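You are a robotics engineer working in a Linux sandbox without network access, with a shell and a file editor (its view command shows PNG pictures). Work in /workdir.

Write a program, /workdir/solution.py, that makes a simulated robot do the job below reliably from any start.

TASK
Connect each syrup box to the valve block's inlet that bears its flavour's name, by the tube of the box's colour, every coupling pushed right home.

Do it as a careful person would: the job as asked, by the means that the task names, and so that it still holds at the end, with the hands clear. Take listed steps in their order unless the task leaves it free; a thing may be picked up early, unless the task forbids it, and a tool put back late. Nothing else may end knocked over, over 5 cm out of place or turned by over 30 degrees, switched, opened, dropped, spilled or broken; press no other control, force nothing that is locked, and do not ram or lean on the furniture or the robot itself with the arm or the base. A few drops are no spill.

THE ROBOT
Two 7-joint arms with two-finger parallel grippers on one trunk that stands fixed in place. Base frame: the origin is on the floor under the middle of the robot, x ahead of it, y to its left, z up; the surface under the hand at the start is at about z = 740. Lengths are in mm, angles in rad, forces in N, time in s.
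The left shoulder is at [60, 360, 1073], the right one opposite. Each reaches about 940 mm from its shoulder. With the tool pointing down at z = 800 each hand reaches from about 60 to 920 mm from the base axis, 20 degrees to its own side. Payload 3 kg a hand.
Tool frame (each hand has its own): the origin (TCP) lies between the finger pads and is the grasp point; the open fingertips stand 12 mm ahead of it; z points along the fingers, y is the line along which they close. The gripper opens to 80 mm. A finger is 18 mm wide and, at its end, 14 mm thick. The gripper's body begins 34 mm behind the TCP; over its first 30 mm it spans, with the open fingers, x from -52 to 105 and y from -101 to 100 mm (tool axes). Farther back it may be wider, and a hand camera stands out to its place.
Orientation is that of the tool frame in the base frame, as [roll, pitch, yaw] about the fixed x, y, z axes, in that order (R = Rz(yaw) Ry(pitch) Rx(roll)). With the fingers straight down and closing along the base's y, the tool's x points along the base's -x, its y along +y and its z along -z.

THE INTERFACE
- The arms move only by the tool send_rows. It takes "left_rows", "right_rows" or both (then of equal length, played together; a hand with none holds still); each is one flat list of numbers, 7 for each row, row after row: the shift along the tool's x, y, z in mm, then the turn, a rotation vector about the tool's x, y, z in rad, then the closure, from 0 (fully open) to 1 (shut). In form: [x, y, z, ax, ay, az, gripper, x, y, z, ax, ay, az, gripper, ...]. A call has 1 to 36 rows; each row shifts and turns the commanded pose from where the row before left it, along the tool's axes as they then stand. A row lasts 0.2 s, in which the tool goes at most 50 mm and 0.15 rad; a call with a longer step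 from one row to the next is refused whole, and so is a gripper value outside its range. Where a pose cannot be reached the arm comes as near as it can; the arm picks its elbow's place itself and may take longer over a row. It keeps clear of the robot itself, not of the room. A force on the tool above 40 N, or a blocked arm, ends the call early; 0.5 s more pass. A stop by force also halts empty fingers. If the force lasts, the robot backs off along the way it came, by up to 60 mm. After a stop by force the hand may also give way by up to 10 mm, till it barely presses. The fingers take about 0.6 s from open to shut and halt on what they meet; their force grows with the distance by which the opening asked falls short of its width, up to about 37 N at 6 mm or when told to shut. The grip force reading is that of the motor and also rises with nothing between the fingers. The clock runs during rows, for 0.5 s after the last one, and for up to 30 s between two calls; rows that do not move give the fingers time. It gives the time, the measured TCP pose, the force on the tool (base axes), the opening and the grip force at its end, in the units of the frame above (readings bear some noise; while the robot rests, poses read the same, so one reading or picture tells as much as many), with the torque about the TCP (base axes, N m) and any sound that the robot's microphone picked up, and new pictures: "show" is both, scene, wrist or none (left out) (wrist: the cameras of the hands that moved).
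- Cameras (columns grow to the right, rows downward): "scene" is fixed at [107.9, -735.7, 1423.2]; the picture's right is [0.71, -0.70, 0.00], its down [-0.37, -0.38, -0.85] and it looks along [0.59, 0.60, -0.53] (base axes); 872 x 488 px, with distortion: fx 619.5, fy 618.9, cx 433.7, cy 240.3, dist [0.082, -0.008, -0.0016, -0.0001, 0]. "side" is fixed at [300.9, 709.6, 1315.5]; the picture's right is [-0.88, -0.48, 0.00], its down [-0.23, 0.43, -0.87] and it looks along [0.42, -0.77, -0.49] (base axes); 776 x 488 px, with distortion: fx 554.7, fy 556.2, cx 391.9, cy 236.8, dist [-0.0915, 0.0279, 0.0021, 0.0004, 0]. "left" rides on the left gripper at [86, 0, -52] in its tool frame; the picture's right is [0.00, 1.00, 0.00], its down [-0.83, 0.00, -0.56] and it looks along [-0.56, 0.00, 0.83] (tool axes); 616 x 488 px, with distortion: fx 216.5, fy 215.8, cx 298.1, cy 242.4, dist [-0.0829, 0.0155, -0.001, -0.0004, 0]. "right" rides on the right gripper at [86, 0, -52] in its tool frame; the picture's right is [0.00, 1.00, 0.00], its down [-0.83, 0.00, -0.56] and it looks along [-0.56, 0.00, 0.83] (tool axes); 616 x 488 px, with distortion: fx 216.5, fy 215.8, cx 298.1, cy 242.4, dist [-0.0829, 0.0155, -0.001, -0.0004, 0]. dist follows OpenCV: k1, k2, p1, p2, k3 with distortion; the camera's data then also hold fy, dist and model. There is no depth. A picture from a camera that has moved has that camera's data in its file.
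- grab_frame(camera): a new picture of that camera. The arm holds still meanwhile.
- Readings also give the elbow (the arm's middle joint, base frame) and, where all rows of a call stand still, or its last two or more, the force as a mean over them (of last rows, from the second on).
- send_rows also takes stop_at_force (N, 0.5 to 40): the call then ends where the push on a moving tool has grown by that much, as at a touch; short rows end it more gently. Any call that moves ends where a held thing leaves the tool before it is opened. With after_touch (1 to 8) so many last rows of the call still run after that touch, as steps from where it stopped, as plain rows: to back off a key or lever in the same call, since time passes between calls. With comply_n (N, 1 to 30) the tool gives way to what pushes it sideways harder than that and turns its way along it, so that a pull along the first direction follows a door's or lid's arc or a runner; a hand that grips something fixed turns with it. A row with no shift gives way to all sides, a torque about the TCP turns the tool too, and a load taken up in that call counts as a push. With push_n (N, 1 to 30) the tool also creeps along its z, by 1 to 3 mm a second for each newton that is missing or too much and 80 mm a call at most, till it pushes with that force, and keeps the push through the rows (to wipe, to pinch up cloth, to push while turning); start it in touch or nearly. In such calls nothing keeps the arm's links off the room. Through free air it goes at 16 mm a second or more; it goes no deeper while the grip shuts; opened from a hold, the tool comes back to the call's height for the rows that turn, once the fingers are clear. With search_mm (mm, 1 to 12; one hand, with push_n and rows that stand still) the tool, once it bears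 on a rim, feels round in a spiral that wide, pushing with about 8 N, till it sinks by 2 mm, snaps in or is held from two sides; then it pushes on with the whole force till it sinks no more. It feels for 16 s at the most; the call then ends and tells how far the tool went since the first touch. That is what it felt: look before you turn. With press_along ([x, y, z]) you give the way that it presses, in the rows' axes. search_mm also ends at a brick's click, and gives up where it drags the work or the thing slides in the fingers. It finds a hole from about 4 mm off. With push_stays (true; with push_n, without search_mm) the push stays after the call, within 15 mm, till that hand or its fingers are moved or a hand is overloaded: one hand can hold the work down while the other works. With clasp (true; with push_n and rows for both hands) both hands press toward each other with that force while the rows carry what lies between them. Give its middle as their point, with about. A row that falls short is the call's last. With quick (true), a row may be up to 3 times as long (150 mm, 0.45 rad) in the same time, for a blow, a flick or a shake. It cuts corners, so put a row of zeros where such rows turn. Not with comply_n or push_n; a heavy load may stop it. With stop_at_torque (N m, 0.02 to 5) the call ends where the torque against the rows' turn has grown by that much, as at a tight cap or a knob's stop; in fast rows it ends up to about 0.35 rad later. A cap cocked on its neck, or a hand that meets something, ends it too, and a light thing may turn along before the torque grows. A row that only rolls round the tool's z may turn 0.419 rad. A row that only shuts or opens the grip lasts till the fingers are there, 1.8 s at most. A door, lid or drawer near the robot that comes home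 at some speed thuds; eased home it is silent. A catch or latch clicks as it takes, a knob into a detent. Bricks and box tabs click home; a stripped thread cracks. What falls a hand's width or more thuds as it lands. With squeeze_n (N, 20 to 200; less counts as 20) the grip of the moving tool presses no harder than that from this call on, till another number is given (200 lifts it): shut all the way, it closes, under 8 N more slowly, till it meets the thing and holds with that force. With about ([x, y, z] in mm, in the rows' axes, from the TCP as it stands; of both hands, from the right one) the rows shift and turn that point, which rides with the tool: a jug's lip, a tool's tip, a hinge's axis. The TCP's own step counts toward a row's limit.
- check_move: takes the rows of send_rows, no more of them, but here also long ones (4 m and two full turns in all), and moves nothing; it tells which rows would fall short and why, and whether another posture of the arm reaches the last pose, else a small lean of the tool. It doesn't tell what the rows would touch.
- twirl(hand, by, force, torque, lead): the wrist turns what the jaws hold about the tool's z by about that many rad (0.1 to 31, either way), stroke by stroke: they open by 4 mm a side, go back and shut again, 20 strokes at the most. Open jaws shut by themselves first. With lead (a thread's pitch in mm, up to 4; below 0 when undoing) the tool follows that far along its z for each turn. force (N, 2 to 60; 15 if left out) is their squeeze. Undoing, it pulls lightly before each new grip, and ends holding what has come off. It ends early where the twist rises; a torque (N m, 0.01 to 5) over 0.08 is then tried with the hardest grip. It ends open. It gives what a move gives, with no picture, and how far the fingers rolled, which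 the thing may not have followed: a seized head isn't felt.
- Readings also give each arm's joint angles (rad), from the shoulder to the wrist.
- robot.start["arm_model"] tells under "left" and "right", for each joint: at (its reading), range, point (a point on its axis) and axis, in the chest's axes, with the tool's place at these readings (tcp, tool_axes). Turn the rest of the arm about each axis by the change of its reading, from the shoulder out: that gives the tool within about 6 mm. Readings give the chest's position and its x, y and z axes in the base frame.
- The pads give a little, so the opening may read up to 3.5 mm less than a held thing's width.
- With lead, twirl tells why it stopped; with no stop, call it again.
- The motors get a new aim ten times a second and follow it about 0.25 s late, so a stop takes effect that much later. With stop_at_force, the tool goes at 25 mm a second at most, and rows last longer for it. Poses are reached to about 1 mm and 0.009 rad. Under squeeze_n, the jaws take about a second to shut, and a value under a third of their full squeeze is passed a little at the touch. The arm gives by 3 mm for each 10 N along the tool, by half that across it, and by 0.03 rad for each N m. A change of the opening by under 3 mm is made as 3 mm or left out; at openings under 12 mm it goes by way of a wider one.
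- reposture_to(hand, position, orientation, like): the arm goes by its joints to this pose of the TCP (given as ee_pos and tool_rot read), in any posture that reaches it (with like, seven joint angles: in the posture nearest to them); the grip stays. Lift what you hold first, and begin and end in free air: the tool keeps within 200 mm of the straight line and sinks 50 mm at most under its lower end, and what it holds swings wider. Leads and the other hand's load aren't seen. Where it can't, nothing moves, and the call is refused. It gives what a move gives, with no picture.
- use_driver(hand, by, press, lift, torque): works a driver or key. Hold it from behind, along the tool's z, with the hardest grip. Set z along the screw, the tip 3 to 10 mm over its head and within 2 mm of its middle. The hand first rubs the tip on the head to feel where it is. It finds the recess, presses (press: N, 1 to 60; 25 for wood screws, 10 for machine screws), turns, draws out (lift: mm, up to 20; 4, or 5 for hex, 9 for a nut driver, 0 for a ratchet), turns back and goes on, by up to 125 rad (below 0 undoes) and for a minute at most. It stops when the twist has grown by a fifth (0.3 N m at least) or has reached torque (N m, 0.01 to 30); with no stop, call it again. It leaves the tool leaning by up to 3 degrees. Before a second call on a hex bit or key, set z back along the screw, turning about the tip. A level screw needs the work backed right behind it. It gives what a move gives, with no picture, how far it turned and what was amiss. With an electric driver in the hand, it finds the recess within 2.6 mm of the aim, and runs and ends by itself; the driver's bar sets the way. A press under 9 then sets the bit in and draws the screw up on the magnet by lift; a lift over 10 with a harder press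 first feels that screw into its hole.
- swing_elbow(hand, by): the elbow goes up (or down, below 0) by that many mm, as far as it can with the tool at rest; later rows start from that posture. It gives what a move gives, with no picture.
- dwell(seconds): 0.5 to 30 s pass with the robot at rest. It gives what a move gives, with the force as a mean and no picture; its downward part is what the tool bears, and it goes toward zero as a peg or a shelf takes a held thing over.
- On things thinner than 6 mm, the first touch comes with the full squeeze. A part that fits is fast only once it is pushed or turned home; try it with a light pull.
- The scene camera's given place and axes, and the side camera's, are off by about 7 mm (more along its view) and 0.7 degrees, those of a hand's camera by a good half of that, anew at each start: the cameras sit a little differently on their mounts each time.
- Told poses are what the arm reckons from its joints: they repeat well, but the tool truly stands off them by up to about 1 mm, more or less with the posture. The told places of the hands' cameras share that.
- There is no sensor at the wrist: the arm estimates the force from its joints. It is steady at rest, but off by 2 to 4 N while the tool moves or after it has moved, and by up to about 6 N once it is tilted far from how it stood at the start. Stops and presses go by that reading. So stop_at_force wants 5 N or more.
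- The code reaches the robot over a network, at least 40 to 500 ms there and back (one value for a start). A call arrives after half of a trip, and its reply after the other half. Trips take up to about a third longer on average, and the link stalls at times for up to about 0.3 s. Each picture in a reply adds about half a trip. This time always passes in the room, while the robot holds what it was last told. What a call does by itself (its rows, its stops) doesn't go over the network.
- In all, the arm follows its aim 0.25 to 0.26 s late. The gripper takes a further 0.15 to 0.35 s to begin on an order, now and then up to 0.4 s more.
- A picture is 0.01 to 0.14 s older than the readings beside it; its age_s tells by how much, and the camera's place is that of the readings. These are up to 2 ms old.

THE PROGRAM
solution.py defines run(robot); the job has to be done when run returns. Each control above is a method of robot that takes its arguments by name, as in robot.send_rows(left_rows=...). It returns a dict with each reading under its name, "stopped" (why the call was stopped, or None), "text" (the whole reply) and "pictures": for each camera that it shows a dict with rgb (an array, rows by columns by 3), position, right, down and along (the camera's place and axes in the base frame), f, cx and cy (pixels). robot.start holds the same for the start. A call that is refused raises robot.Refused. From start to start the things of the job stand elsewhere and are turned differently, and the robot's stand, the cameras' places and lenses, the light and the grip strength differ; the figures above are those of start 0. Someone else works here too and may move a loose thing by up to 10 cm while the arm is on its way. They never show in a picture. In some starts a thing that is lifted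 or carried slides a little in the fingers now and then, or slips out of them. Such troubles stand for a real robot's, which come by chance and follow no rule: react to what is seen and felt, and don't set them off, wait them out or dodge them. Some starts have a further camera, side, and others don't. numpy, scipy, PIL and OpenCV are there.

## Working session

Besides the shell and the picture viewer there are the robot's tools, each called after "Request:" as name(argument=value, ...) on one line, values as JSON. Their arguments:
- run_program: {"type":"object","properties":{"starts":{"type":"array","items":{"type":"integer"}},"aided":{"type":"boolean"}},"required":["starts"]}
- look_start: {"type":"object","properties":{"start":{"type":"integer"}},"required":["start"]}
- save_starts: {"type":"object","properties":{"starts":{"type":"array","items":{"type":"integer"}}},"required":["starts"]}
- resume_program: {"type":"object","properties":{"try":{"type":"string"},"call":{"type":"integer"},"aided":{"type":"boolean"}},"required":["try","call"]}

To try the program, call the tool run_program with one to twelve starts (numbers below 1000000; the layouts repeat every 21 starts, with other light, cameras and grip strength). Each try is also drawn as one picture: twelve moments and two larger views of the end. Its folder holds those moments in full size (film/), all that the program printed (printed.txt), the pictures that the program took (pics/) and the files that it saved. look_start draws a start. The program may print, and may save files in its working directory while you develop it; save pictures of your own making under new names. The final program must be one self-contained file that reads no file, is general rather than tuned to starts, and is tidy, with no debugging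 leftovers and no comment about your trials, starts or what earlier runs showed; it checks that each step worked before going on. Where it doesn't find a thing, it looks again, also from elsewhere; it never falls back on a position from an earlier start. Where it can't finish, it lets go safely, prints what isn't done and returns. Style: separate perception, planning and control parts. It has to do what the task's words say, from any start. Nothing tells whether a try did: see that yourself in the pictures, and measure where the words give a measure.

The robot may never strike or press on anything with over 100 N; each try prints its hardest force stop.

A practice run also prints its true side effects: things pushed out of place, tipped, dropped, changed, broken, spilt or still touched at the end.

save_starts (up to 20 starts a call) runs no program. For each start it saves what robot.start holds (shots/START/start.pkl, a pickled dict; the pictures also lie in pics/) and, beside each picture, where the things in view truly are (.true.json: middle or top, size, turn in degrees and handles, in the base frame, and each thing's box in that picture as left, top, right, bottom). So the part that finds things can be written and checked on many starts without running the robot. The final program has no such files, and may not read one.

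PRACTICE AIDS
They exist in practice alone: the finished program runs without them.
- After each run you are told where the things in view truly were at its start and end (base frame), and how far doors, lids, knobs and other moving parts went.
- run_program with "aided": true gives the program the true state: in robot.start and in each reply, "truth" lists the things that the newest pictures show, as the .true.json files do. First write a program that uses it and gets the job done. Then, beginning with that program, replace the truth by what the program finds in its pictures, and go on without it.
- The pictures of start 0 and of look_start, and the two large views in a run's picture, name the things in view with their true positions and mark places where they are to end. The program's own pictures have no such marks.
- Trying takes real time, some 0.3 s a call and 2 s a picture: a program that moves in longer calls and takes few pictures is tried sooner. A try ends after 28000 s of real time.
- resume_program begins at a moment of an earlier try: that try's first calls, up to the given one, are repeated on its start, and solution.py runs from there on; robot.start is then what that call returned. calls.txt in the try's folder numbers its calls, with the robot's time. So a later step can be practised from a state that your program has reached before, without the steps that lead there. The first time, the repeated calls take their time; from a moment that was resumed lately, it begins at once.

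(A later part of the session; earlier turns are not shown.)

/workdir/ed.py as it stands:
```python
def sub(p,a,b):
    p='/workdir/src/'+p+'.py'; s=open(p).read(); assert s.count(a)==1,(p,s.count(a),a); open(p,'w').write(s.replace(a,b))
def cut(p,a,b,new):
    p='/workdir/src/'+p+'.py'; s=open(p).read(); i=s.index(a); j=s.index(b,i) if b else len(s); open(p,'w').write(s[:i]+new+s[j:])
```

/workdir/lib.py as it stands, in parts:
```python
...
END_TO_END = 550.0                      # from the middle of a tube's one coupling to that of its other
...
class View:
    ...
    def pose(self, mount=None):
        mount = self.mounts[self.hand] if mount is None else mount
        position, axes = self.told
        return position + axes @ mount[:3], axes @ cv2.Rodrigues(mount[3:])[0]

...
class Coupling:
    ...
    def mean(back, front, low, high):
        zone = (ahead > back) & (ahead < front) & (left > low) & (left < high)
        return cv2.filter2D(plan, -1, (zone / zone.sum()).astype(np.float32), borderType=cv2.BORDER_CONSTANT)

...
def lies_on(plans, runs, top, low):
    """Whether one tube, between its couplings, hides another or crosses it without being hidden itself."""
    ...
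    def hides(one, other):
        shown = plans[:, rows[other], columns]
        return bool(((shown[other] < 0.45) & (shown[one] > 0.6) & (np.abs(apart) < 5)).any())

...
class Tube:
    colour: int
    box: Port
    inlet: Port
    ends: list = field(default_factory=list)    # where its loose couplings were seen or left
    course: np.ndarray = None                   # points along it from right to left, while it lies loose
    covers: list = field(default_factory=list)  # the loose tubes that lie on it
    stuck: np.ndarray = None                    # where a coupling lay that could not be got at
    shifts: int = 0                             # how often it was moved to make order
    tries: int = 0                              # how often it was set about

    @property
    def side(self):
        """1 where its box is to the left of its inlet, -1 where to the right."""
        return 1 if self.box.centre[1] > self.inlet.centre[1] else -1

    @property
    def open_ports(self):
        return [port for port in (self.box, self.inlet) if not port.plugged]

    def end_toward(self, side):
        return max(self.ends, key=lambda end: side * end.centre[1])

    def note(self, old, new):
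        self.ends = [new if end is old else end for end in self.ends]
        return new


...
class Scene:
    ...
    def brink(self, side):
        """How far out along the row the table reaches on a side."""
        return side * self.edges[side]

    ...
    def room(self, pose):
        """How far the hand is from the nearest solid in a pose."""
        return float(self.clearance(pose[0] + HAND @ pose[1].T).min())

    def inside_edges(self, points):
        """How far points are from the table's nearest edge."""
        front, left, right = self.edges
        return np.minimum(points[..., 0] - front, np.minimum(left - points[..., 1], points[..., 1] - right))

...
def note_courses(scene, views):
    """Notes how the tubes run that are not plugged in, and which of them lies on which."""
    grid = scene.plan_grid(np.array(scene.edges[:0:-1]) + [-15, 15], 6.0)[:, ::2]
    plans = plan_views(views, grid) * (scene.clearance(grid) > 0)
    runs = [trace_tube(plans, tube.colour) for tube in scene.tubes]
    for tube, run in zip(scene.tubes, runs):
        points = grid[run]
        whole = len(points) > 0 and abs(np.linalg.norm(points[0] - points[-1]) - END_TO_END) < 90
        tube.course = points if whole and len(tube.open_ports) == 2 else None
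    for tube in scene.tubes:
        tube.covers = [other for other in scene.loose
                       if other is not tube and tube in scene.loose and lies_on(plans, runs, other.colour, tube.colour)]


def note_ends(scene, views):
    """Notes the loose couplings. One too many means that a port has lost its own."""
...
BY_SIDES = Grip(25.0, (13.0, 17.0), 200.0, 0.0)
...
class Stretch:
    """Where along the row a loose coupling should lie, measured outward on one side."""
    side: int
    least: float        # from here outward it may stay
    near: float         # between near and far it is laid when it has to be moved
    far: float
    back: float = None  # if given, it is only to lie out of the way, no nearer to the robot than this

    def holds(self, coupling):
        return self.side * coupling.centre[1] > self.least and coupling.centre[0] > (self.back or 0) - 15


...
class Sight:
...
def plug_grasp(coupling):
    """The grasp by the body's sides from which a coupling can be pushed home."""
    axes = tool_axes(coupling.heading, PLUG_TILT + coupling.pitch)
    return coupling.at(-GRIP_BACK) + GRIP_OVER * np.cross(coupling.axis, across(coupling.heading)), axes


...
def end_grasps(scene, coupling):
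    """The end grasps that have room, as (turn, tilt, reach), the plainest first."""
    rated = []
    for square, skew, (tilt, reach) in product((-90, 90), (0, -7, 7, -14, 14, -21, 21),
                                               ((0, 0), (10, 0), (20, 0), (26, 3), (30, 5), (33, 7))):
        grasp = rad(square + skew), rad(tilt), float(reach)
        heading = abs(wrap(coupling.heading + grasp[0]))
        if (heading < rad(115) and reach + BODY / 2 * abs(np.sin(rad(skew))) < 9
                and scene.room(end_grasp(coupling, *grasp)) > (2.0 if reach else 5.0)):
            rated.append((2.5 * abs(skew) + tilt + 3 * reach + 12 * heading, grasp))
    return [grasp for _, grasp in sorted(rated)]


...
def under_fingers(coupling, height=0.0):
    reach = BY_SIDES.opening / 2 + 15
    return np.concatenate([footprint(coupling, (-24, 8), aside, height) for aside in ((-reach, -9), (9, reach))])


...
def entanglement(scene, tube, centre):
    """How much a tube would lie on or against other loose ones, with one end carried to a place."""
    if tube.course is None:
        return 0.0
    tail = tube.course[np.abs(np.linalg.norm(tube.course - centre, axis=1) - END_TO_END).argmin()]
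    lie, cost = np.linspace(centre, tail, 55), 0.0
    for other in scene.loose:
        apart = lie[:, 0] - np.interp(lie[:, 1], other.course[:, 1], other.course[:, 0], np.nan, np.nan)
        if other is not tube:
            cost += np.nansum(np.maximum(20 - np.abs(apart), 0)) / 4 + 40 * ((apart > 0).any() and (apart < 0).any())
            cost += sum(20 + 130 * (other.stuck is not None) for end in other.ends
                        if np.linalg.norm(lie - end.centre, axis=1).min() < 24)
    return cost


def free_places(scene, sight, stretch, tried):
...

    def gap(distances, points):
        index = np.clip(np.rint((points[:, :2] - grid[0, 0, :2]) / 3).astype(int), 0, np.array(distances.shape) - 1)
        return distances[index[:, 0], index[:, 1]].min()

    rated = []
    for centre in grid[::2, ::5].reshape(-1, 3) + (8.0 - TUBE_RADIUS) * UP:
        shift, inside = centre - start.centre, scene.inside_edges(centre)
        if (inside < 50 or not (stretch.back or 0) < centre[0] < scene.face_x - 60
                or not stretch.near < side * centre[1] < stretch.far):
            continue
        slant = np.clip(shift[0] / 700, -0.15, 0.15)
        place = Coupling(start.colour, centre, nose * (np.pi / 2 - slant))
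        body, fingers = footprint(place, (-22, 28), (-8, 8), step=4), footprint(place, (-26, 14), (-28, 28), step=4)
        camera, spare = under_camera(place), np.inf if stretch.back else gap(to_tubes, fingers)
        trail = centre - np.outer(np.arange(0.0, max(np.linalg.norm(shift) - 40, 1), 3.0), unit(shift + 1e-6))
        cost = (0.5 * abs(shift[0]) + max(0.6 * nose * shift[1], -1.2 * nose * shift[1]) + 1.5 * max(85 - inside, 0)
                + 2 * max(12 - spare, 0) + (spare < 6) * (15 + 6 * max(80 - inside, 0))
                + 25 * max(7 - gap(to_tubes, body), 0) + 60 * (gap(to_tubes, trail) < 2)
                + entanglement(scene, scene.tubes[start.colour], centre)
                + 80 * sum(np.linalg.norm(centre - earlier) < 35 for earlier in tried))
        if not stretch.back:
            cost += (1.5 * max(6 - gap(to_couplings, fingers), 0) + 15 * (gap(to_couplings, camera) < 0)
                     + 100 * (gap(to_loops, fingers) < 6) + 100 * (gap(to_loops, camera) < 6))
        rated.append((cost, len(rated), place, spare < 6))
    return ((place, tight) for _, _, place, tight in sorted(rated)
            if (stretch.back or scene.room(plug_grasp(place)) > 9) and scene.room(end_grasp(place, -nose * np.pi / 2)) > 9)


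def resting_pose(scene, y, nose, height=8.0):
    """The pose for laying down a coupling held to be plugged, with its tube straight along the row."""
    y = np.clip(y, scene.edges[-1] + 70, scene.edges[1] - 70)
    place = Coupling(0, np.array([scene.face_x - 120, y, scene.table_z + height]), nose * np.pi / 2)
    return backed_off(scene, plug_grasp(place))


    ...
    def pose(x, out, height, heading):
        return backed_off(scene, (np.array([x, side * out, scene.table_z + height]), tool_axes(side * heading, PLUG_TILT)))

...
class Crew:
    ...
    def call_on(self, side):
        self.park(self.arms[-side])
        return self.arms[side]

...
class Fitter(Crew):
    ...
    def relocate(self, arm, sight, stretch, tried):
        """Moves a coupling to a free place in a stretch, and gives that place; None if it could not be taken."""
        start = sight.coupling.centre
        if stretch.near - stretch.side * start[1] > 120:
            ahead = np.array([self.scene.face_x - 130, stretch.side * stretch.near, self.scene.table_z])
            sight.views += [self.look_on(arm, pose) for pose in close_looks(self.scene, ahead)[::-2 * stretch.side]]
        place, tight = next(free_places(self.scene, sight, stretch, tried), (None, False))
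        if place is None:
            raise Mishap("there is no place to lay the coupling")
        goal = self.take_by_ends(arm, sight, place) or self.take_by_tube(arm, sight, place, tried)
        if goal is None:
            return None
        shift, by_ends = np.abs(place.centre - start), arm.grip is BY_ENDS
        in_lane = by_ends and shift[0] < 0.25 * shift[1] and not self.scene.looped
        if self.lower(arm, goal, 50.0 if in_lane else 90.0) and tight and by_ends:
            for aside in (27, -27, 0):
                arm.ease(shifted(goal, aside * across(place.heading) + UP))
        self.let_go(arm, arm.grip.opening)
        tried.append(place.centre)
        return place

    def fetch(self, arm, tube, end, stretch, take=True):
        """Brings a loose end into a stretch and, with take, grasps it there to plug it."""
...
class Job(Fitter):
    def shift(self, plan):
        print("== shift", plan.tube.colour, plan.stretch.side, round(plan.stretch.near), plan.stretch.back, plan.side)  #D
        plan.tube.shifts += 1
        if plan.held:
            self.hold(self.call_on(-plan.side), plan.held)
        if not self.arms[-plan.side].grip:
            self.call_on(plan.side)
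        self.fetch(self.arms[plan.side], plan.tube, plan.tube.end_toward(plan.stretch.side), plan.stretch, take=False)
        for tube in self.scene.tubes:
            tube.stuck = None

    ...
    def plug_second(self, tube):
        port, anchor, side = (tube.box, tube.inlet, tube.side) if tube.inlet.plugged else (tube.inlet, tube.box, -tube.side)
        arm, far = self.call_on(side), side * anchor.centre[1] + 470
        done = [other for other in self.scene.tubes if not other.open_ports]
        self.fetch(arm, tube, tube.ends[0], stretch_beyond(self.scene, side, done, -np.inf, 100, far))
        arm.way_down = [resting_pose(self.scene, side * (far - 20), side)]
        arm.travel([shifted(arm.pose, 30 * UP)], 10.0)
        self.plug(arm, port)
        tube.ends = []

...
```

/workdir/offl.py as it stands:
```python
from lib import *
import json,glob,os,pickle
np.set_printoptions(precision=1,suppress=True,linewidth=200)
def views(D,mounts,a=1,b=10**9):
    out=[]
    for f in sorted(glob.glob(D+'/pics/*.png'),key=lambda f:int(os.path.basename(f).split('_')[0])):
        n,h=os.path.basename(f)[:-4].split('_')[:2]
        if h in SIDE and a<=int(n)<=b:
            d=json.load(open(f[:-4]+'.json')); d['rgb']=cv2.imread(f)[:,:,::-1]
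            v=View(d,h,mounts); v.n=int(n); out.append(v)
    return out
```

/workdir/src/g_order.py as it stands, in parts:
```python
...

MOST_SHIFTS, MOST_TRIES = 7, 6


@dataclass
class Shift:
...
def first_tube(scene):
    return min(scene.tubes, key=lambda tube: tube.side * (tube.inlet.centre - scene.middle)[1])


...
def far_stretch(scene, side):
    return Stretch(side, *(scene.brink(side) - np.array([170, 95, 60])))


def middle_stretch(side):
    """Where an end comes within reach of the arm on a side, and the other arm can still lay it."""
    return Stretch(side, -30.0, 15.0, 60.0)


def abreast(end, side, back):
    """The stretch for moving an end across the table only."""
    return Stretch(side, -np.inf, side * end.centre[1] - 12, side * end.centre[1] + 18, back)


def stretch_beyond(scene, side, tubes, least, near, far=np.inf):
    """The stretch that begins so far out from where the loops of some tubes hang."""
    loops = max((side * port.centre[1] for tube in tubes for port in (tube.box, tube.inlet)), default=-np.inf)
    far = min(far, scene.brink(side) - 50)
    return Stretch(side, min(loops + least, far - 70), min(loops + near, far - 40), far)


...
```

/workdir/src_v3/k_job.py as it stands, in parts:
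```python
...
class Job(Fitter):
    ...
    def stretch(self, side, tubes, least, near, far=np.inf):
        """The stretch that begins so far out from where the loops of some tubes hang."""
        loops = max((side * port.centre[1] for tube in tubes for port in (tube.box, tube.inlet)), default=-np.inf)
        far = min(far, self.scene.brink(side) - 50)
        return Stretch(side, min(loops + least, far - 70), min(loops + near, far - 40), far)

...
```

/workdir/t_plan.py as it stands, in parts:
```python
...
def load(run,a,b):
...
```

View /workdir/view/a.jpg

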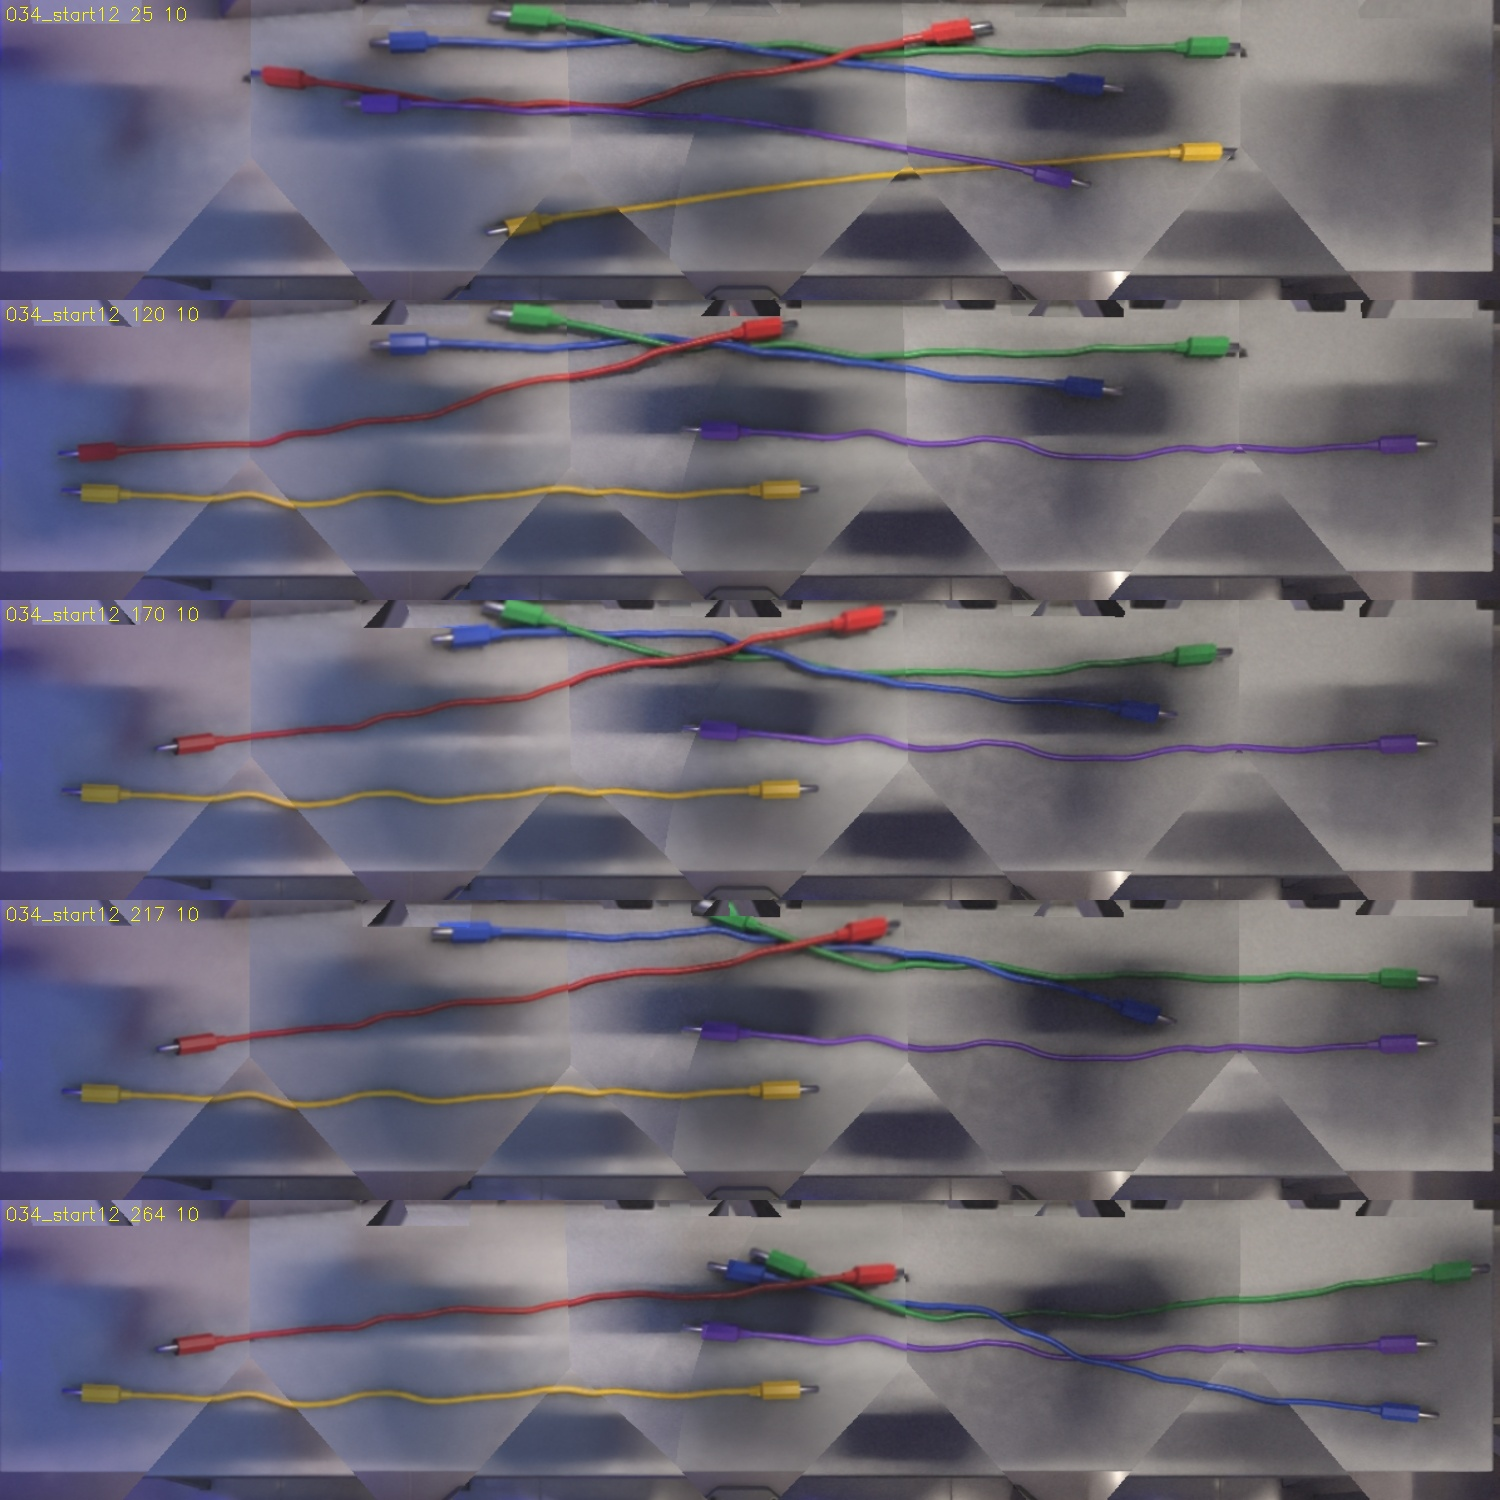

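```bash
cd /workdir && cat src/e_tubes.py; cat t_course.py
```

```text
# ---------------------------------------------------------------------------------------------
# Perception: tubes and couplings
# ---------------------------------------------------------------------------------------------

PLAN_STEP = 1.5


@dataclass(eq=False)
class Coupling:
    colour: int                 # the index of the box whose colour it has
    centre: np.ndarray          # the middle of its body
    heading: float              # the way its nose points
    pitch: float = 0.0
    misfit: float = 0.0

    @property
    def axis(self):
        return np.cos(self.pitch) * level(self.heading) + np.sin(self.pitch) * UP

    def at(self, ahead):
        """Points on the axis, so far ahead of the body's middle."""
        return self.centre + np.multiply.outer(ahead, self.axis)


def median_colour(colour, window):
    real, imaginary = (cv2.medianBlur(np.clip(part * 100 + 128.5, 0, 255).astype(np.uint8), int(window) | 1)
                       for part in (colour.real, colour.imag))
    return real / 100 - 1.28 + 1j * (imaginary / 100 - 1.28)


def tint(view, palette, table_z):
    """Gives the view a channel for each colour: how fully a pixel has it, against its surroundings."""
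    colour = chroma(cv2.GaussianBlur(view.rgb, (0, 0), 0.7))
    scale = view.focal[0] / max(view.pose()[0][2] - table_z, 110.0)
    ground = median_colour(colour, 120 * scale)
    ground = median_colour(np.where(np.abs(colour - ground) > 0.3, ground, colour), 45 * scale)
    share = (colour - ground)[..., None] / palette
    off_hue = np.abs(np.angle(share))
    own = (off_hue == off_hue.min(-1, keepdims=True)) & (off_hue < 0.7)
    view.tints = []
    for amount in np.moveaxis((share.real * own).astype(np.float32), -1, 0):
        peak = np.maximum(cv2.dilate(amount, np.ones((7, 7))), 0.75)
        filled = cv2.morphologyEx(amount, cv2.MORPH_CLOSE, cv2.getStructuringElement(cv2.MORPH_ELLIPSE, (7, 7)))
        view.tints.append(np.clip((filled / peak - 0.22) / 0.52, 0, 1))
    return view


def occupied(views, points, colours, strict):
    """Which points hold a tube of one of the colours, by all views that see them.

    Unless strict, a view that shows another tube there counts as blocked, not as a denial.
    """
    seen = np.array([view.sees(points) for view in views])
    tints = np.array([[view.sample(points, channel) > 0.4 for channel in view.tints] for view in views])
    shown = tints[:, colours] & seen[:, None]
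    denied = ~(tints[:, colours] if strict else tints.any(1, keepdims=True)) & seen[:, None]
    return (shown.any(0) & ~denied.any(0)).any(0) & (seen.sum(0) > 1)


def tube_spots(views, colour, grid):
    """Short pieces of a tube that lie low over a level grid of points, each with its middle and heading."""
    points = grid[:, :, None] + np.arange(-12.0, 33.0, 3.0)[:, None] * UP
    seen = np.array([view.sees(points) for view in views])
    shown = np.array([view.sample(points, view.tints[colour]) for view in views])
    weight = np.where(seen, shown, 1.0).min(0) ** 2 * (seen.sum(0) > 2)
    points, weight = points[weight > 0.2], weight[weight > 0.2]
    spots = []
    for seed in points[np.argsort(-weight)][::5]:
        if all(np.linalg.norm((seed - spot.centre)[:2]) > 12 for spot in spots):
            near = weight * (np.linalg.norm((points - seed)[:, :2], axis=1) < 13)
            middle = near @ points / near.sum()
            spread, axes = np.linalg.eigh((near * (points - middle)[:, :2].T) @ (points - middle)[:, :2] / near.sum())
            middle[2] = max(middle[2], grid[0, 0, 2])
            spots.append(Coupling(colour, middle, heading_of(axes[:, 1]), misfit=float(spread[0] / (spread[1] + 1e-9) + (near.sum() < 40))))
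    return [spot for spot in spots if spot.misfit < 0.2 and spot.centre[2] < grid[0, 0, 2] + 21]


def coupling_answer(plan, heading):
    """How much each place of a colour's plan view looks like a coupling with that heading."""
    x, y = np.meshgrid(*[np.arange(-39.0, 40.0, PLAN_STEP)] * 2, indexing="ij")
    ahead, left = x * np.cos(heading) + y * np.sin(heading), y * np.cos(heading) - x * np.sin(heading)

    def mean(back, front, low, high):
        zone = (ahead > back) & (ahead < front) & (left > low) & (left < high)
        return cv2.filter2D(plan, -1, (zone / zone.sum()).astype(np.float32), borderType=cv2.BORDER_CONSTANT)

    body = np.minimum(mean(-13, 13, 4.0, 7.5), mean(-13, 13, -7.5, -4.0))
    flanks = mean(-22, 22, 12, 16) + mean(-22, 22, -16, -12)
    return 0.85 * body + 0.15 * mean(-38, -17, -2.5, 2.5) - 0.4 * flanks - 0.35 * mean(22, 38, -4, 4)


def spot_couplings(views, colour, grid, clear):
    """Rough couplings of a colour on a level grid of points, the likeliest first."""
    seen = np.array([view.sees(grid) for view in views])
    values = np.array([view.sample(grid, view.tints[colour]) for view in views])
    plan = ((values * seen).sum(0) / np.maximum(seen.sum(0), 2) * clear).astype(np.float32)
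    headings = rad(np.arange(-180, 180, 15))
    answers = np.array([coupling_answer(plan, heading) for heading in headings])
    best = answers.max(0)
    peaks = np.argwhere((best == ndimage.maximum_filter(best, 25)) & (best > 0.45))
    peaks = sorted(peaks, key=lambda peak: -best[tuple(peak)])[:4]
    return [Coupling(colour, grid[i, j], headings[answers[:, i, j].argmax()]) for i, j in peaks]


COLOURED_PARTS = ((-BODY / 2, BODY / 2, BODY_RADIUS), (-BODY / 2 - RELIEF, 0.0, RELIEF_RADIUS),
                  (-BODY / 2 - RELIEF - 25, 0.0, TUBE_RADIUS))


def outline_distance(view, coupling, pixels, parts=COLOURED_PARTS):
    """How far pixels lie outside round parts (back, front, radius) of a coupling in a view."""
    axis, side = coupling.axis, across(coupling.heading)
    angles = np.arange(16) * np.pi / 8
    spokes = np.cos(angles)[:, None] * side + np.sin(angles)[:, None] * np.cross(axis, side)
    ends = view.project(coupling.at(np.array([-10.0, 10.0])))
    turns = heading_of(ends[1] - ends[0]) + angles
    normals = np.array([np.cos(turns), np.sin(turns)])
    along, nearest = pixels @ normals, np.inf
    for back, front, radius in parts:
        rims = coupling.at(np.array([back, front]))[:, None] + radius * spokes
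        nearest = np.minimum(nearest, (along - (view.project(rims).reshape(-1, 2) @ normals).max(0)).max(1))
    return nearest


def coupling_patch(view, coupling):
    """The pixels round a coupling that nothing else covers, and how fully they have its colour."""
    scale = view.focal[0] / ((coupling.centre - view.pose()[0]) @ view.pose()[1][:, 2])
    middle, reach, stride = view.project(coupling.at(-4.0)), int(45 * scale), max(int(scale / 1.2), 1)
    height, width = view.rgb.shape[:2]
    u, v = np.meshgrid(*[np.arange(max(int(m) - reach, 0), min(int(m) + reach, size), stride)
                         for m, size in zip(middle, (width, height))])
    pixels = np.column_stack([u.ravel(), v.ravel()])
    pixels = pixels[outline_distance(view, coupling, pixels, COLOURED_PARTS[:2]) < 3 + 3 * scale]
    if (view.pose()[0] - coupling.at(BODY / 2)) @ coupling.axis > 0.25 * view.distance(coupling.centre):
        front = ((BODY / 2, BODY / 2 + NOSE, BODY_RADIUS + 1),)
        pixels = pixels[outline_distance(view, coupling, pixels, front) > -1.5 * scale]
    tints = np.array([channel[pixels[:, 1], pixels[:, 0]] for channel in view.tints])
    free = np.delete(tints, coupling.colour, 0).max(0) < 0.3
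    return pixels[free].astype(float), tints[coupling.colour][free]


def fit_coupling(views, guess):
    """The pose in which a coupling's outline fits all views; None if there is none."""
    coupling = guess
    for _ in range(3):
        corners = coupling.at(np.array([-26.0, 0.0, 20.0]))[:, None] + np.outer([-10, 10], across(coupling.heading))
        patches = [(view, *coupling_patch(view, coupling)) for view in views if view.sees(corners).all()]
        patches = [patch for patch in patches if len(patch[1]) > 100]
        if len(patches) < 2:
            return None

        def misses(x):
            trial = Coupling(guess.colour, x[:3], x[3], x[4])
            parts = [0.5 - 0.5 * np.tanh((outline_distance(view, trial, pixels) - x[5]) / 1.3) - values
                     for view, pixels, values in patches]
            return np.concatenate(parts + [[x[4] / 0.1, x[5] / 1.0]])

        start = np.array([*coupling.centre, coupling.heading, coupling.pitch, 0.0])
        fit = least_squares(misses, start, x_scale=[1, 1, 1, 0.05, 0.05, 0.5], max_nfev=12, xtol=1e-5, ftol=1e-4)
        moved = np.linalg.norm(fit.x[:3] - coupling.centre)
        coupling = Coupling(guess.colour, fit.x[:3], wrap(fit.x[3]), fit.x[4], float(np.sqrt(np.mean(fit.fun ** 2))))
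        if moved < 1.0:
            break
    return coupling


def plan_views(views, grid):
    """For each colour, how fully the points of a level grid have it, mostly by near views from steeply above."""
    rays = np.array([view.pose()[0] for view in views])[:, None, None] - grid
    weights = (200 * np.maximum(rays[..., 2], 0) / (rays ** 2).sum(-1)) ** 6 * [view.sees(grid) for view in views]
    return sum(weight * [view.sample(grid, channel) for channel in view.tints]
               for view, weight in zip(views, weights)) / (weights.sum(0) + 1e-9)


def best_run(gain):
    """The unbroken run of cells, one in each column, that gathers the most, as rows and columns."""
    total, came, steps = np.zeros(gain.shape), np.zeros(gain.shape, int), np.arange(-2, 3)
    rows = np.clip(np.arange(len(gain))[:, None] + steps, 0, len(gain) - 1)
    for j in range(1, gain.shape[1]):
        options = total[rows, j - 1] - 0.03 * steps ** 2
        came[:, j] = rows[np.arange(len(gain)), options.argmax(1)]
        total[:, j] = np.maximum(options.max(1) + gain[:, j], 0)
    (i, j), cells = np.unravel_index(total.argmax(), total.shape), []
    while total[i, j] > 0:
        cells.append((i, j))
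        i, j = came[i, j], j - 1
    return tuple(np.array(cells[::-1], int).reshape(-1, 2).T)


def trace_tube(plans, colour):
    """The cells of the plan views through which a tube runs along the row, also where others hide it."""
    own, others = cv2.GaussianBlur(plans[colour], (1, 7), 0), np.delete(plans, colour, 0).max(0)
    gain = np.maximum(own, 0.22 * others) - 0.3
    rows, columns = best_run(gain)
    most = int((END_TO_END + 40) / (2 * PLAN_STEP))
    first = np.convolve(gain[rows, columns], np.ones(most), "valid").argmax() if len(rows) > most else 0
    return rows[first:first + most], columns[first:first + most]


def lies_on(plans, runs, top, low):
    """Whether one tube, between its couplings, hides another or crosses it without being hidden itself."""
    columns, at_top, at_low = np.intersect1d(runs[top][1][12:-12], runs[low][1], return_indices=True)
    rows = {top: runs[top][0][12:-12][at_top], low: runs[low][0][at_low]}
    apart = PLAN_STEP * (rows[top] - rows[low])

    def hides(one, other):
        shown = plans[:, rows[other], columns]
        return bool(((shown[other] < 0.45) & (shown[one] > 0.6) & (np.abs(apart) < 5)).any())

    return hides(top, low) or (bool((apart > 5).any() and (apart < -5).any()) and not hides(low, top))
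from t_plan import *
def plan_of(views, grid, colour):
    eyes = np.array([view.pose()[0] for view in views])[:, None, None]
    steep = (eyes - grid)[..., 2] / np.linalg.norm(eyes - grid, axis=-1) ** 2
    weight = np.array([view.sees(grid) for view in views]) * (200 * np.maximum(steep, 0)) ** 6
    return [(weight * [view.sample(grid, view.tints[c]) for view in views]).sum(0) / (weight.sum(0) + 1e-9) for c in colour]
def best_path(gain):
    """The run of cells, one in each column, that gathers the most."""
    total, came = np.zeros(gain.shape), np.zeros(gain.shape, int)
    steps = np.arange(-2, 3)
    rows = np.clip(np.arange(len(gain))[:, None] + steps, 0, len(gain) - 1)
    for j in range(1, gain.shape[1]):
        options = total[rows, j - 1] - 0.03 * steps ** 2
        came[:, j] = rows[np.arange(len(gain)), options.argmax(1)]
        total[:, j] = np.maximum(options.max(1) + gain[:, j], 0)
    (i, j), path = np.unravel_index(total.argmax(), total.shape), []
    while total[i, j] > 0:
        path.append((i, j)); i, j = came[i, j], j - 1
    return tuple(np.array(path[::-1], int).reshape(-1, 2).T)
def courses(s,vs):
    g=s.plan_grid(np.array(s.edges[:0:-1])+[-60,60],6.0)[:,::2]
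    P=np.array(plan_of(vs,g,range(5)))*(s.clearance(g)>0)
    out=[]
    for c in range(5):
        own=cv2.GaussianBlur(P[c],(1,7),0); oth=np.delete(P,c,0).max(0)
        ij=best_path(np.maximum(own,0.22*oth)-0.3)
        cov=P[:,ij[0],ij[1]]
        out.append((g[ij],cov))
    return out
RUNS={0:'030_start63',1:'027_start22',2:'032_start23',3:'032_start24',4:'030_start67',5:'030_start5',6:'030_start6',7:'030_start70',8:'032_start29',9:'030_start9',10:'030_start52',11:'032_start32',12:'030_start12',13:'030_start55',14:'032_start35',15:'032_start36',16:'030_start58',17:'030_start17',18:'020_start18',19:'030_start61',20:'032_start41'}
if __name__=='__main__':
    out=[]
    for L in map(int,sys.argv[1:]):
        run=RUNS[L]; a,b=(25,40) if run.startswith('032') and L!=20 else (1,24)
        s,vs=load(run,a,b); vs=[v for v in vs if v.pose()[0][2]>s.table_z+110]
        g,im=mosaic(s,vs); im=np.ascontiguousarray(im[::-1,::-1,::-1].astype(np.uint8))
        txt=[]
        for c,(pts,cov) in enumerate(courses(s,vs)):
            hid=(cov[c]<0.45)&(np.delete(cov,c,0).max(0)>0.6)
            for k in range(5):
                n=(hid&(cov.argmax(0)==k)).sum()
                if n: txt.append(f'{"rygbp"[k]}>{"rygbp"[c]}:{n}')
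            uv=np.column_stack([g[0,-1,1]-pts[:,1],g[-1,0,0]-pts[:,0]]).astype(int)
            for p in uv[[0,-1]]: cv2.circle(im,tuple(map(int,p)),3,(255,255,255),-1)
            for p in uv[hid]: cv2.circle(im,tuple(map(int,p)),1,(0,0,0),-1)
        im=cv2.resize(im[:,130:-100],(1300,290)); cv2.putText(im,f'{L} '+' '.join(txt),(5,280),0,0.7,(0,255,255),2); out.append(im); print(L,*txt)
    if len(out)%2: out.append(out[0]*0)
    cv2.imwrite('view/a.jpg',np.vstack(out))
```

```bash
cd /workdir && rm -rf src_v5 && cp -r src src_v5 && cat > /tmp/e1.py <<'EOF'
import sys; sys.path.insert(0,'/workdir')
from ed import *
sub('e_tubes','''    """Whether one tube, between its couplings, hides another or crosses it without being hidden itself."""''',
'''    """The columns in which one tube, between its couplings, hides another or crosses it without being hidden itself."""''')
sub('e_tubes','''        return bool(((shown[other] < 0.45) & (shown[one] > 0.6) & (np.abs(apart) < 5)).any())

    return hides(top, low) or (bool((apart > 5).any() and (apart < -5).any()) and not hides(low, top))''',
'''        return (shown[other] < 0.45) & (shown[one] > 0.6) & (np.abs(apart) < 5)

    crosses = (apart > 5).any() and (apart < -5).any() and not hides(low, top).any()
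    return columns[np.abs(apart) < 5 if crosses else hides(top, low)]''')
sub('f_scene','''    covers: list = field(default_factory=list)  # the loose tubes that lie on it''',
'''    covers: dict = field(default_factory=dict)  # the loose tubes that lie on it, each with the y at which it does''')
sub('f_scene','''        tube.covers = [other for other in scene.loose
                       if other is not tube and tube in scene.loose and lies_on(plans, runs, other.colour, tube.colour)]''',
'''        places = {other: grid[0, lies_on(plans, runs, other.colour, tube.colour), 1]
                  for other in scene.loose if other is not tube and tube in scene.loose}
        tube.covers = {other: ys for other, ys in places.items() if len(ys)}''')
sub('f_scene','''    def note(self, old, new):''','''    def lane(self, y, beyond=None):
        """How far ahead it lies at a place along the row; past its ends, as far as they do unless that is given."""
        return np.interp(y, self.course[:, 1], self.course[:, 0], beyond, beyond)

    def note(self, old, new):''')
sub('g_grasps','''    back: float = None  # if given, it is only to lie out of the way, no nearer to the robot than this

    def holds(self, coupling):
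        return self.side * coupling.centre[1] > self.least and coupling.centre[0] > (self.back or 0) - 15''',
'''    lanes: tuple = None  # if given, it is only to lie out of the way, between these two x

    def holds(self, coupling):
        return self.side * coupling.centre[1] > self.least''')
sub('g_grasps','''    least: float        # from here outward it may stay
    near: float         # between near and far it is laid when it has to be moved''','''    least: float         # from here outward it may stay
    near: float          # between near and far it is laid when it has to be moved''')
sub('g_grasps','reach = BY_SIDES.opening / 2 + 15','reach = BY_SIDES.opening / 2 + 13')
sub('g_grasps','''        apart = lie[:, 0] - np.interp(lie[:, 1], other.course[:, 1], other.course[:, 0], np.nan, np.nan)
        if other is not tube:
            cost += np.nansum(np.maximum(20 - np.abs(apart), 0)) / 4 + 40 * ((apart > 0).any() and (apart < 0).any())
''','''        if other is not tube:
            apart = lie[:, 0] - other.lane(lie[:, 1], np.nan)
            cost += np.nansum(np.maximum(20 - np.abs(apart), 0)) / 4
            cost += (120 if other.side == tube.side else 40) * ((apart > 0).any() and (apart < 0).any())
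''')
sub('g_grasps','''    rated = []
    for centre in grid[::2, ::5]''','''    rated, (front, back) = [], stretch.lanes or (0.0, np.inf)
    for centre in grid[::2, ::5]''')
sub('g_grasps','''not (stretch.back or 0) < centre[0] < scene.face_x - 60''','''not front < centre[0] < min(back, scene.face_x - 60)''')
sub('g_grasps','np.inf if stretch.back else','np.inf if stretch.lanes else')
sub('g_grasps','if not stretch.back:','if not stretch.lanes:')
sub('g_grasps','if (stretch.back or scene.room','if (stretch.lanes or scene.room')
sub('g_grasps','(15 + 6 * max(80 - inside, 0))','(15 + 6 * max(88 - inside, 0))')
sub('j_hands','for aside in (27, -27, 0):','for aside in (35, -35, 0):')
sub('k_job','plan.stretch.back, plan.side','plan.stretch.lanes and np.round(plan.stretch.lanes), plan.side')
sub('k_job','''        arm, far = self.call_on(side), side * anchor.centre[1] + 470
        done = [other for other in self.scene.tubes if not other.open_ports]
        self.fetch(arm, tube, tube.ends[0], stretch_beyond(self.scene, side, done, -np.inf, 100, far))
        arm.way_down = [resting_pose(self.scene, side * (far - 20), side)]''','''        arm, stretch = self.call_on(side), taut_stretch(self.scene, side, anchor)
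        self.fetch(arm, tube, tube.ends[0], stretch)
        arm.way_down = [resting_pose(self.scene, side * (stretch.far - 20), side)]''')
cut('g_order','def abreast(','@@END@@','') if False else None
s=open('/workdir/src/g_order.py').read()
i=s.index('def abreast(')
s=s[:i]+'''def stretch_beyond(scene, side, tubes, least, near):
    """The stretch that begins so far out from where the loops of some tubes hang."""
    loops = max((side * port.centre[1] for tube in tubes for port in (tube.box, tube.inlet)), default=-np.inf)
    far = scene.brink(side) - 50
    return Stretch(side, min(loops + least, far - 70), min(loops + near, far - 40), far)


def taut_stretch(scene, side, port):
    """Where to lay the free end of a tube that is plugged into a port: any nearer, its bow would sweep the table."""
    far = min(side * port.centre[1] + 470, scene.brink(side) - 50)
    return Stretch(side, -np.inf, far - 70, far)


def wanted_stretch(scene, tube):
    """Where one end of a loose tube should lie."""
    if tube is not first_tube(scene):
        return far_stretch(scene, tube.side)
    if not middle_stretch(tube.side).holds(tube.end_toward(tube.side)):
        return middle_stretch(tube.side)
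    tail = min(END_TO_END - 20 - tube.side * tube.box.centre[1], scene.brink(-tube.side) - 100)
    return Stretch(-tube.side, tail - 110, tail, tail + 40)


def overlap(tube, other):
    return min(tube.course[-1, 1], other.course[-1, 1]) - max(tube.course[0, 1], other.course[0, 1])


def burdens(tube):
    """The tubes that lie on a tube, the heaviest first, but for those that only overlap its end."""
    return sorted((other for other in tube.covers if overlap(tube, other) > LIGHT_OVERLAP),
                  key=lambda other: -overlap(tube, other))


def pull(tube, stretch):
    """The shift of a tube's end to a stretch or, from too far for the arm on that side, to the middle first."""
    side, end, tail = stretch.side, tube.end_toward(stretch.side), tube.end_toward(-stretch.side)
    if not middle_stretch(side).holds(end):
        return Shift(tube, middle_stretch(side), -side)
    ends = [other.end_toward(-side) for other in burdens(tube)]
    return Shift(tube, stretch, side, next((held for held in ends if side * held.centre[1] < 30
                                            and side * (tail.centre - held.centre)[1] > 30), None))


def lane_changes(scene, tube, side, front, back):
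    """The shift of a tube's end across the table only, to between two x; none if there is no room."""
    y, lanes = tube.end_toward(side).centre[1], (max(front, scene.edges[0] + 55), min(back, scene.face_x - 60))
    if lanes[1] - lanes[0] > 7:
        yield Shift(tube, Stretch(side, -np.inf, side * y - 12, side * y + 18, lanes), 1 if y > 0 else -1)


def must_come_off(scene, top, low):
    """Whether a tube that lies on another would neither be gone before it nor be drawn away from it."""
    if low is first_tube(scene):
        return top in low.covers
    return top in burdens(low) and (low in top.covers or (top.side == low.side and top is not first_tube(scene)))


def lifts_off(scene, top, low):
    """The shifts that undo a crossing by carrying an end of the upper tube over the lower one."""
    apart = top.course[:, 0] - low.lane(top.course[:, 1], np.nan)
    behind = apart[np.abs(apart) > 5] > 0
    if len(behind) and (behind[0] != behind[-1] or low in top.covers):
        for side in (-top.side, top.side):
            if all(max(side * ys) < max(side * low.covers[top]) for ys in top.covers.values()):
                lane = low.lane(top.end_toward(side).centre[1])
                yield from lane_changes(scene, top, side, *((0.0, lane - 25) if behind[::side][-1] else (lane + 25, np.inf)))


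def tucks(scene, tube):
    """The shift that takes a tube's inner end back from the front edge, where a loop could push it over."""
    x, y, _ = tube.end_toward(-tube.side).centre
    if x < scene.edges[0] + 100 and tube.shifts < 3 and not burdens(tube) and tube is not first_tube(scene):
        lanes = [other.lane(y) for other in scene.loose if other is not tube and overlap(tube, other) > LIGHT_OVERLAP]
        back = min((lane for lane in lanes if lane > x), default=np.inf)
        yield from lane_changes(scene, tube, -tube.side, scene.edges[0] + 115, back - 22)


def shifts_wanted(scene):
    """The moves that would make order, the most pressing first.

    A tube that lies across a coupling which could not be got at goes first. Then those on top are pulled out,
    crossings undone, and the rest pulled out.
    """
    tubes = sorted((tube for tube in scene.loose if tube.shifts < MOST_SHIFTS and tube.tries < MOST_TRIES),
                   key=lambda tube: (len(burdens(tube)), tube.shifts, min(scene.inside_edges(end.centre) for end in tube.ends)))
    for tube, other in product(tubes, scene.tubes):
        if other is not tube and other.stuck is not None and np.linalg.norm(tube.course - other.stuck, axis=1).min() < 20:
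            side = min((1, -1), key=lambda side: np.linalg.norm(tube.end_toward(side).centre - other.stuck))
            yield from lane_changes(scene, tube, side, 0.0, np.inf)
    stretches = [(tube, wanted_stretch(scene, tube)) for tube in tubes]
    pulls = [pull(tube, stretch) for tube, stretch in stretches if not stretch.holds(tube.end_toward(stretch.side))]
    yield from (shift for shift in pulls if not burdens(shift.tube) and shift.tube is not first_tube(scene))
    for top, low in product(tubes, scene.loose):
        if not scene.looped and must_come_off(scene, top, low):
            yield from lifts_off(scene, top, low)
    yield from pulls
    for tube in tubes:
        if not scene.looped:
            yield from tucks(scene, tube)
'''
s=s.replace('MOST_SHIFTS, MOST_TRIES = 7, 6\n','MOST_SHIFTS, MOST_TRIES = 7, 6\nLIGHT_OVERLAP = 160.0   # tubes that share less of the row than this come apart by themselves\n')
open('/workdir/src/g_order.py','w').write(s)
EOF
python3 /tmp/e1.py && ./build.sh && grep -n "\.back\|planned_shift\|abreast\|stretch_beyond" src/*.py; cat ed.py; cat build.sh
```

```text
src/g_grasps.py:247:    out = max(side * start[1], stretch_beyond(scene, side, scene.looped, 100, 200).near)
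src/g_order.py:48:def stretch_beyond(scene, side, tubes, least, near):
src/k_job.py:31:        self.fetch(arm, tube, tube.end_toward(side), stretch_beyond(self.scene, side, self.scene.looped, 100, 160))
def sub(p,a,b):
    p='/workdir/src/'+p+'.py'; s=open(p).read(); assert s.count(a)==1,(p,s.count(a),a); open(p,'w').write(s.replace(a,b))
def cut(p,a,b,new):
    p='/workdir/src/'+p+'.py'; s=open(p).read(); i=s.index(a); j=s.index(b,i) if b else len(s); open(p,'w').write(s[:i]+new+s[j:])
#!/bin/bash
# lib.py: with debug lines; final.py: without; devsol.py: self-contained with logging
cd /workdir; cat src/[a-y]_*.py > lib.py
grep -v '#D$' lib.py > final.py
(cat lib.py; cat devtail.py) > devsol.py
python3 -m pyflakes final.py 2>/dev/null; python3 -c "import ast;ast.parse(open('final.py').read())"
```

```bash
cd /workdir && cat > /tmp/e2.py <<'EOF'
import sys; sys.path.insert(0,'/workdir')
from ed import *
cut('g_order','def pull(','def lane_changes(','''def pull(tube, stretch):
    """The shift of a tube's end to a stretch or, from too far for the arm on that side, to the middle first."""
    def can_be_held(end):
        """By the other arm, where neither the pulling hand nor the pulled tube comes near."""
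        x, y, _ = end.centre
        return side * y < min(30, side * head.centre[1] - 330) and not abs(tube.lane(y - side * 20, np.nan) - x) < 45

    side, head = stretch.side, tube.end_toward(stretch.side)
    if not middle_stretch(side).holds(head):
        return Shift(tube, middle_stretch(side), -side)
    return Shift(tube, stretch, side, next(filter(can_be_held, (other.end_toward(-side) for other in burdens(tube))), None))


''')
sub('g_order','tube.lane(y - side * 20, np.nan)','tube.lane(y + side * 20, np.nan)')
EOF
python3 /tmp/e2.py && ./build.sh && cat > t_next.py <<'EOF'
from t_plan import *
import re
from multiprocessing import Pool
N='rygbp'
def one(spec):
    run,n=spec
    s,vs=load(run,n-13 if n>40 else n-11,n); vs=[v for v in vs if v.pose()[0][2]>s.table_z+110][-10:]
    for t in s.tubes: t.covers={}
    note_courses(s,vs); note_ends(s,vs)
    txt=' '.join(f"{N[t.colour]}{'~'*(t.course is not None)}{''.join(N[o.colour]+'@%d'%ys.mean() for o,ys in t.covers.items())}:"+'/'.join('%d,%d'%tuple(e.centre[:2]) for e in t.ends) for t in s.tubes)
    seq=[]
    for sh in shifts_wanted(s):
        t,st=sh.tube,sh.stretch; end=t.end_toward(st.side)
        y=st.side*np.clip(st.side*end.centre[1],st.near+10,st.far-10)
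        lo,hi=st.lanes or (s.edges[0]+60,735)
        xs=[x for x in np.arange(lo,hi,6) if st.lanes or s.room(plug_grasp(Coupling(0,np.array([x,y,s.table_z+8]),st.side*np.pi/2)))>9]
        c=[entanglement(s,t,np.array([x,y,746.]))+0.5*abs(x-end.centre[0])+1.5*max(85-(x-s.edges[0]),0) for x in xs]
        seq.append(f"{N[t.colour]}{'<>'[st.side<0]}{'L' if st.lanes else ''}{xs[int(np.argmin(c))]:.0f},{int(y)}({min(c):.0f}){'H'+N[sh.held.colour] if sh.held else ''}")
    return f'{run} {n} {txt} | '+' '.join(seq)
if __name__=='__main__':
    specs=[]
    for a in sys.argv[1:]:
        run,k=a.split(','); ns=[int(m[1]) for l in open(f'runs/{run}/log.txt') if (m:=re.match(r'\[(\d+) \d+s\] scan',l))][:int(k)]
        specs+=[(run,n) for n in ns]
    with Pool(4) as p:
        for r in p.imap(one,specs): print(r,flush=True)
EOF
nproc; time python3 t_next.py 034_start12,7 034_start17,4 034_start18,5 034_start90,6
```

```text
2
Still running in the background as job /tmp/bash_jobs.1000/876c9d062e25 (pid 8318).
```

```bash
kill -- -$(cat /tmp/bash_jobs.1000/876c9d062e25/pid); cat /tmp/bash_jobs.1000/876c9d062e25/stdout; cat /tmp/bash_jobs.1000/876c9d062e25/stderr | tail; cd /workdir; cat offl.py
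```

```text
2
from lib import *
import json,glob,os,pickle
np.set_printoptions(precision=1,suppress=True,linewidth=200)
def views(D,mounts,a=1,b=10**9):
    out=[]
    for f in sorted(glob.glob(D+'/pics/*.png'),key=lambda f:int(os.path.basename(f).split('_')[0])):
        n,h=os.path.basename(f)[:-4].split('_')[:2]
        if h in SIDE and a<=int(n)<=b:
            d=json.load(open(f[:-4]+'.json')); d['rgb']=cv2.imread(f)[:,:,::-1]
            v=View(d,h,mounts); v.n=int(n); out.append(v)
    return out
```

```bash
cd /workdir && sed -i 's/    with Pool(4) as p:/    if 1:/; s/p.imap(one,specs)/map(one,specs)/' t_next.py && time timeout 100 python3 t_next.py 034_start12,1
```

```text
034_start12 36 r~p@229:764,-174/722,362 y~p@-219:655,-369/589,173 g~r@-90b@5:752,-378/778,167 b~r@-75g@73:719,-279/757,263 p~:632,-252/700,284 | p>676,-524(22) r>L707,-174(49) g<L641,167(233) p>676,-524(22) y<622,500(18) r<634,500(131)Hp b>658,-524(175)Hr
real	0m11.374s
user	0m9.323s
sys	0m1.938s
```

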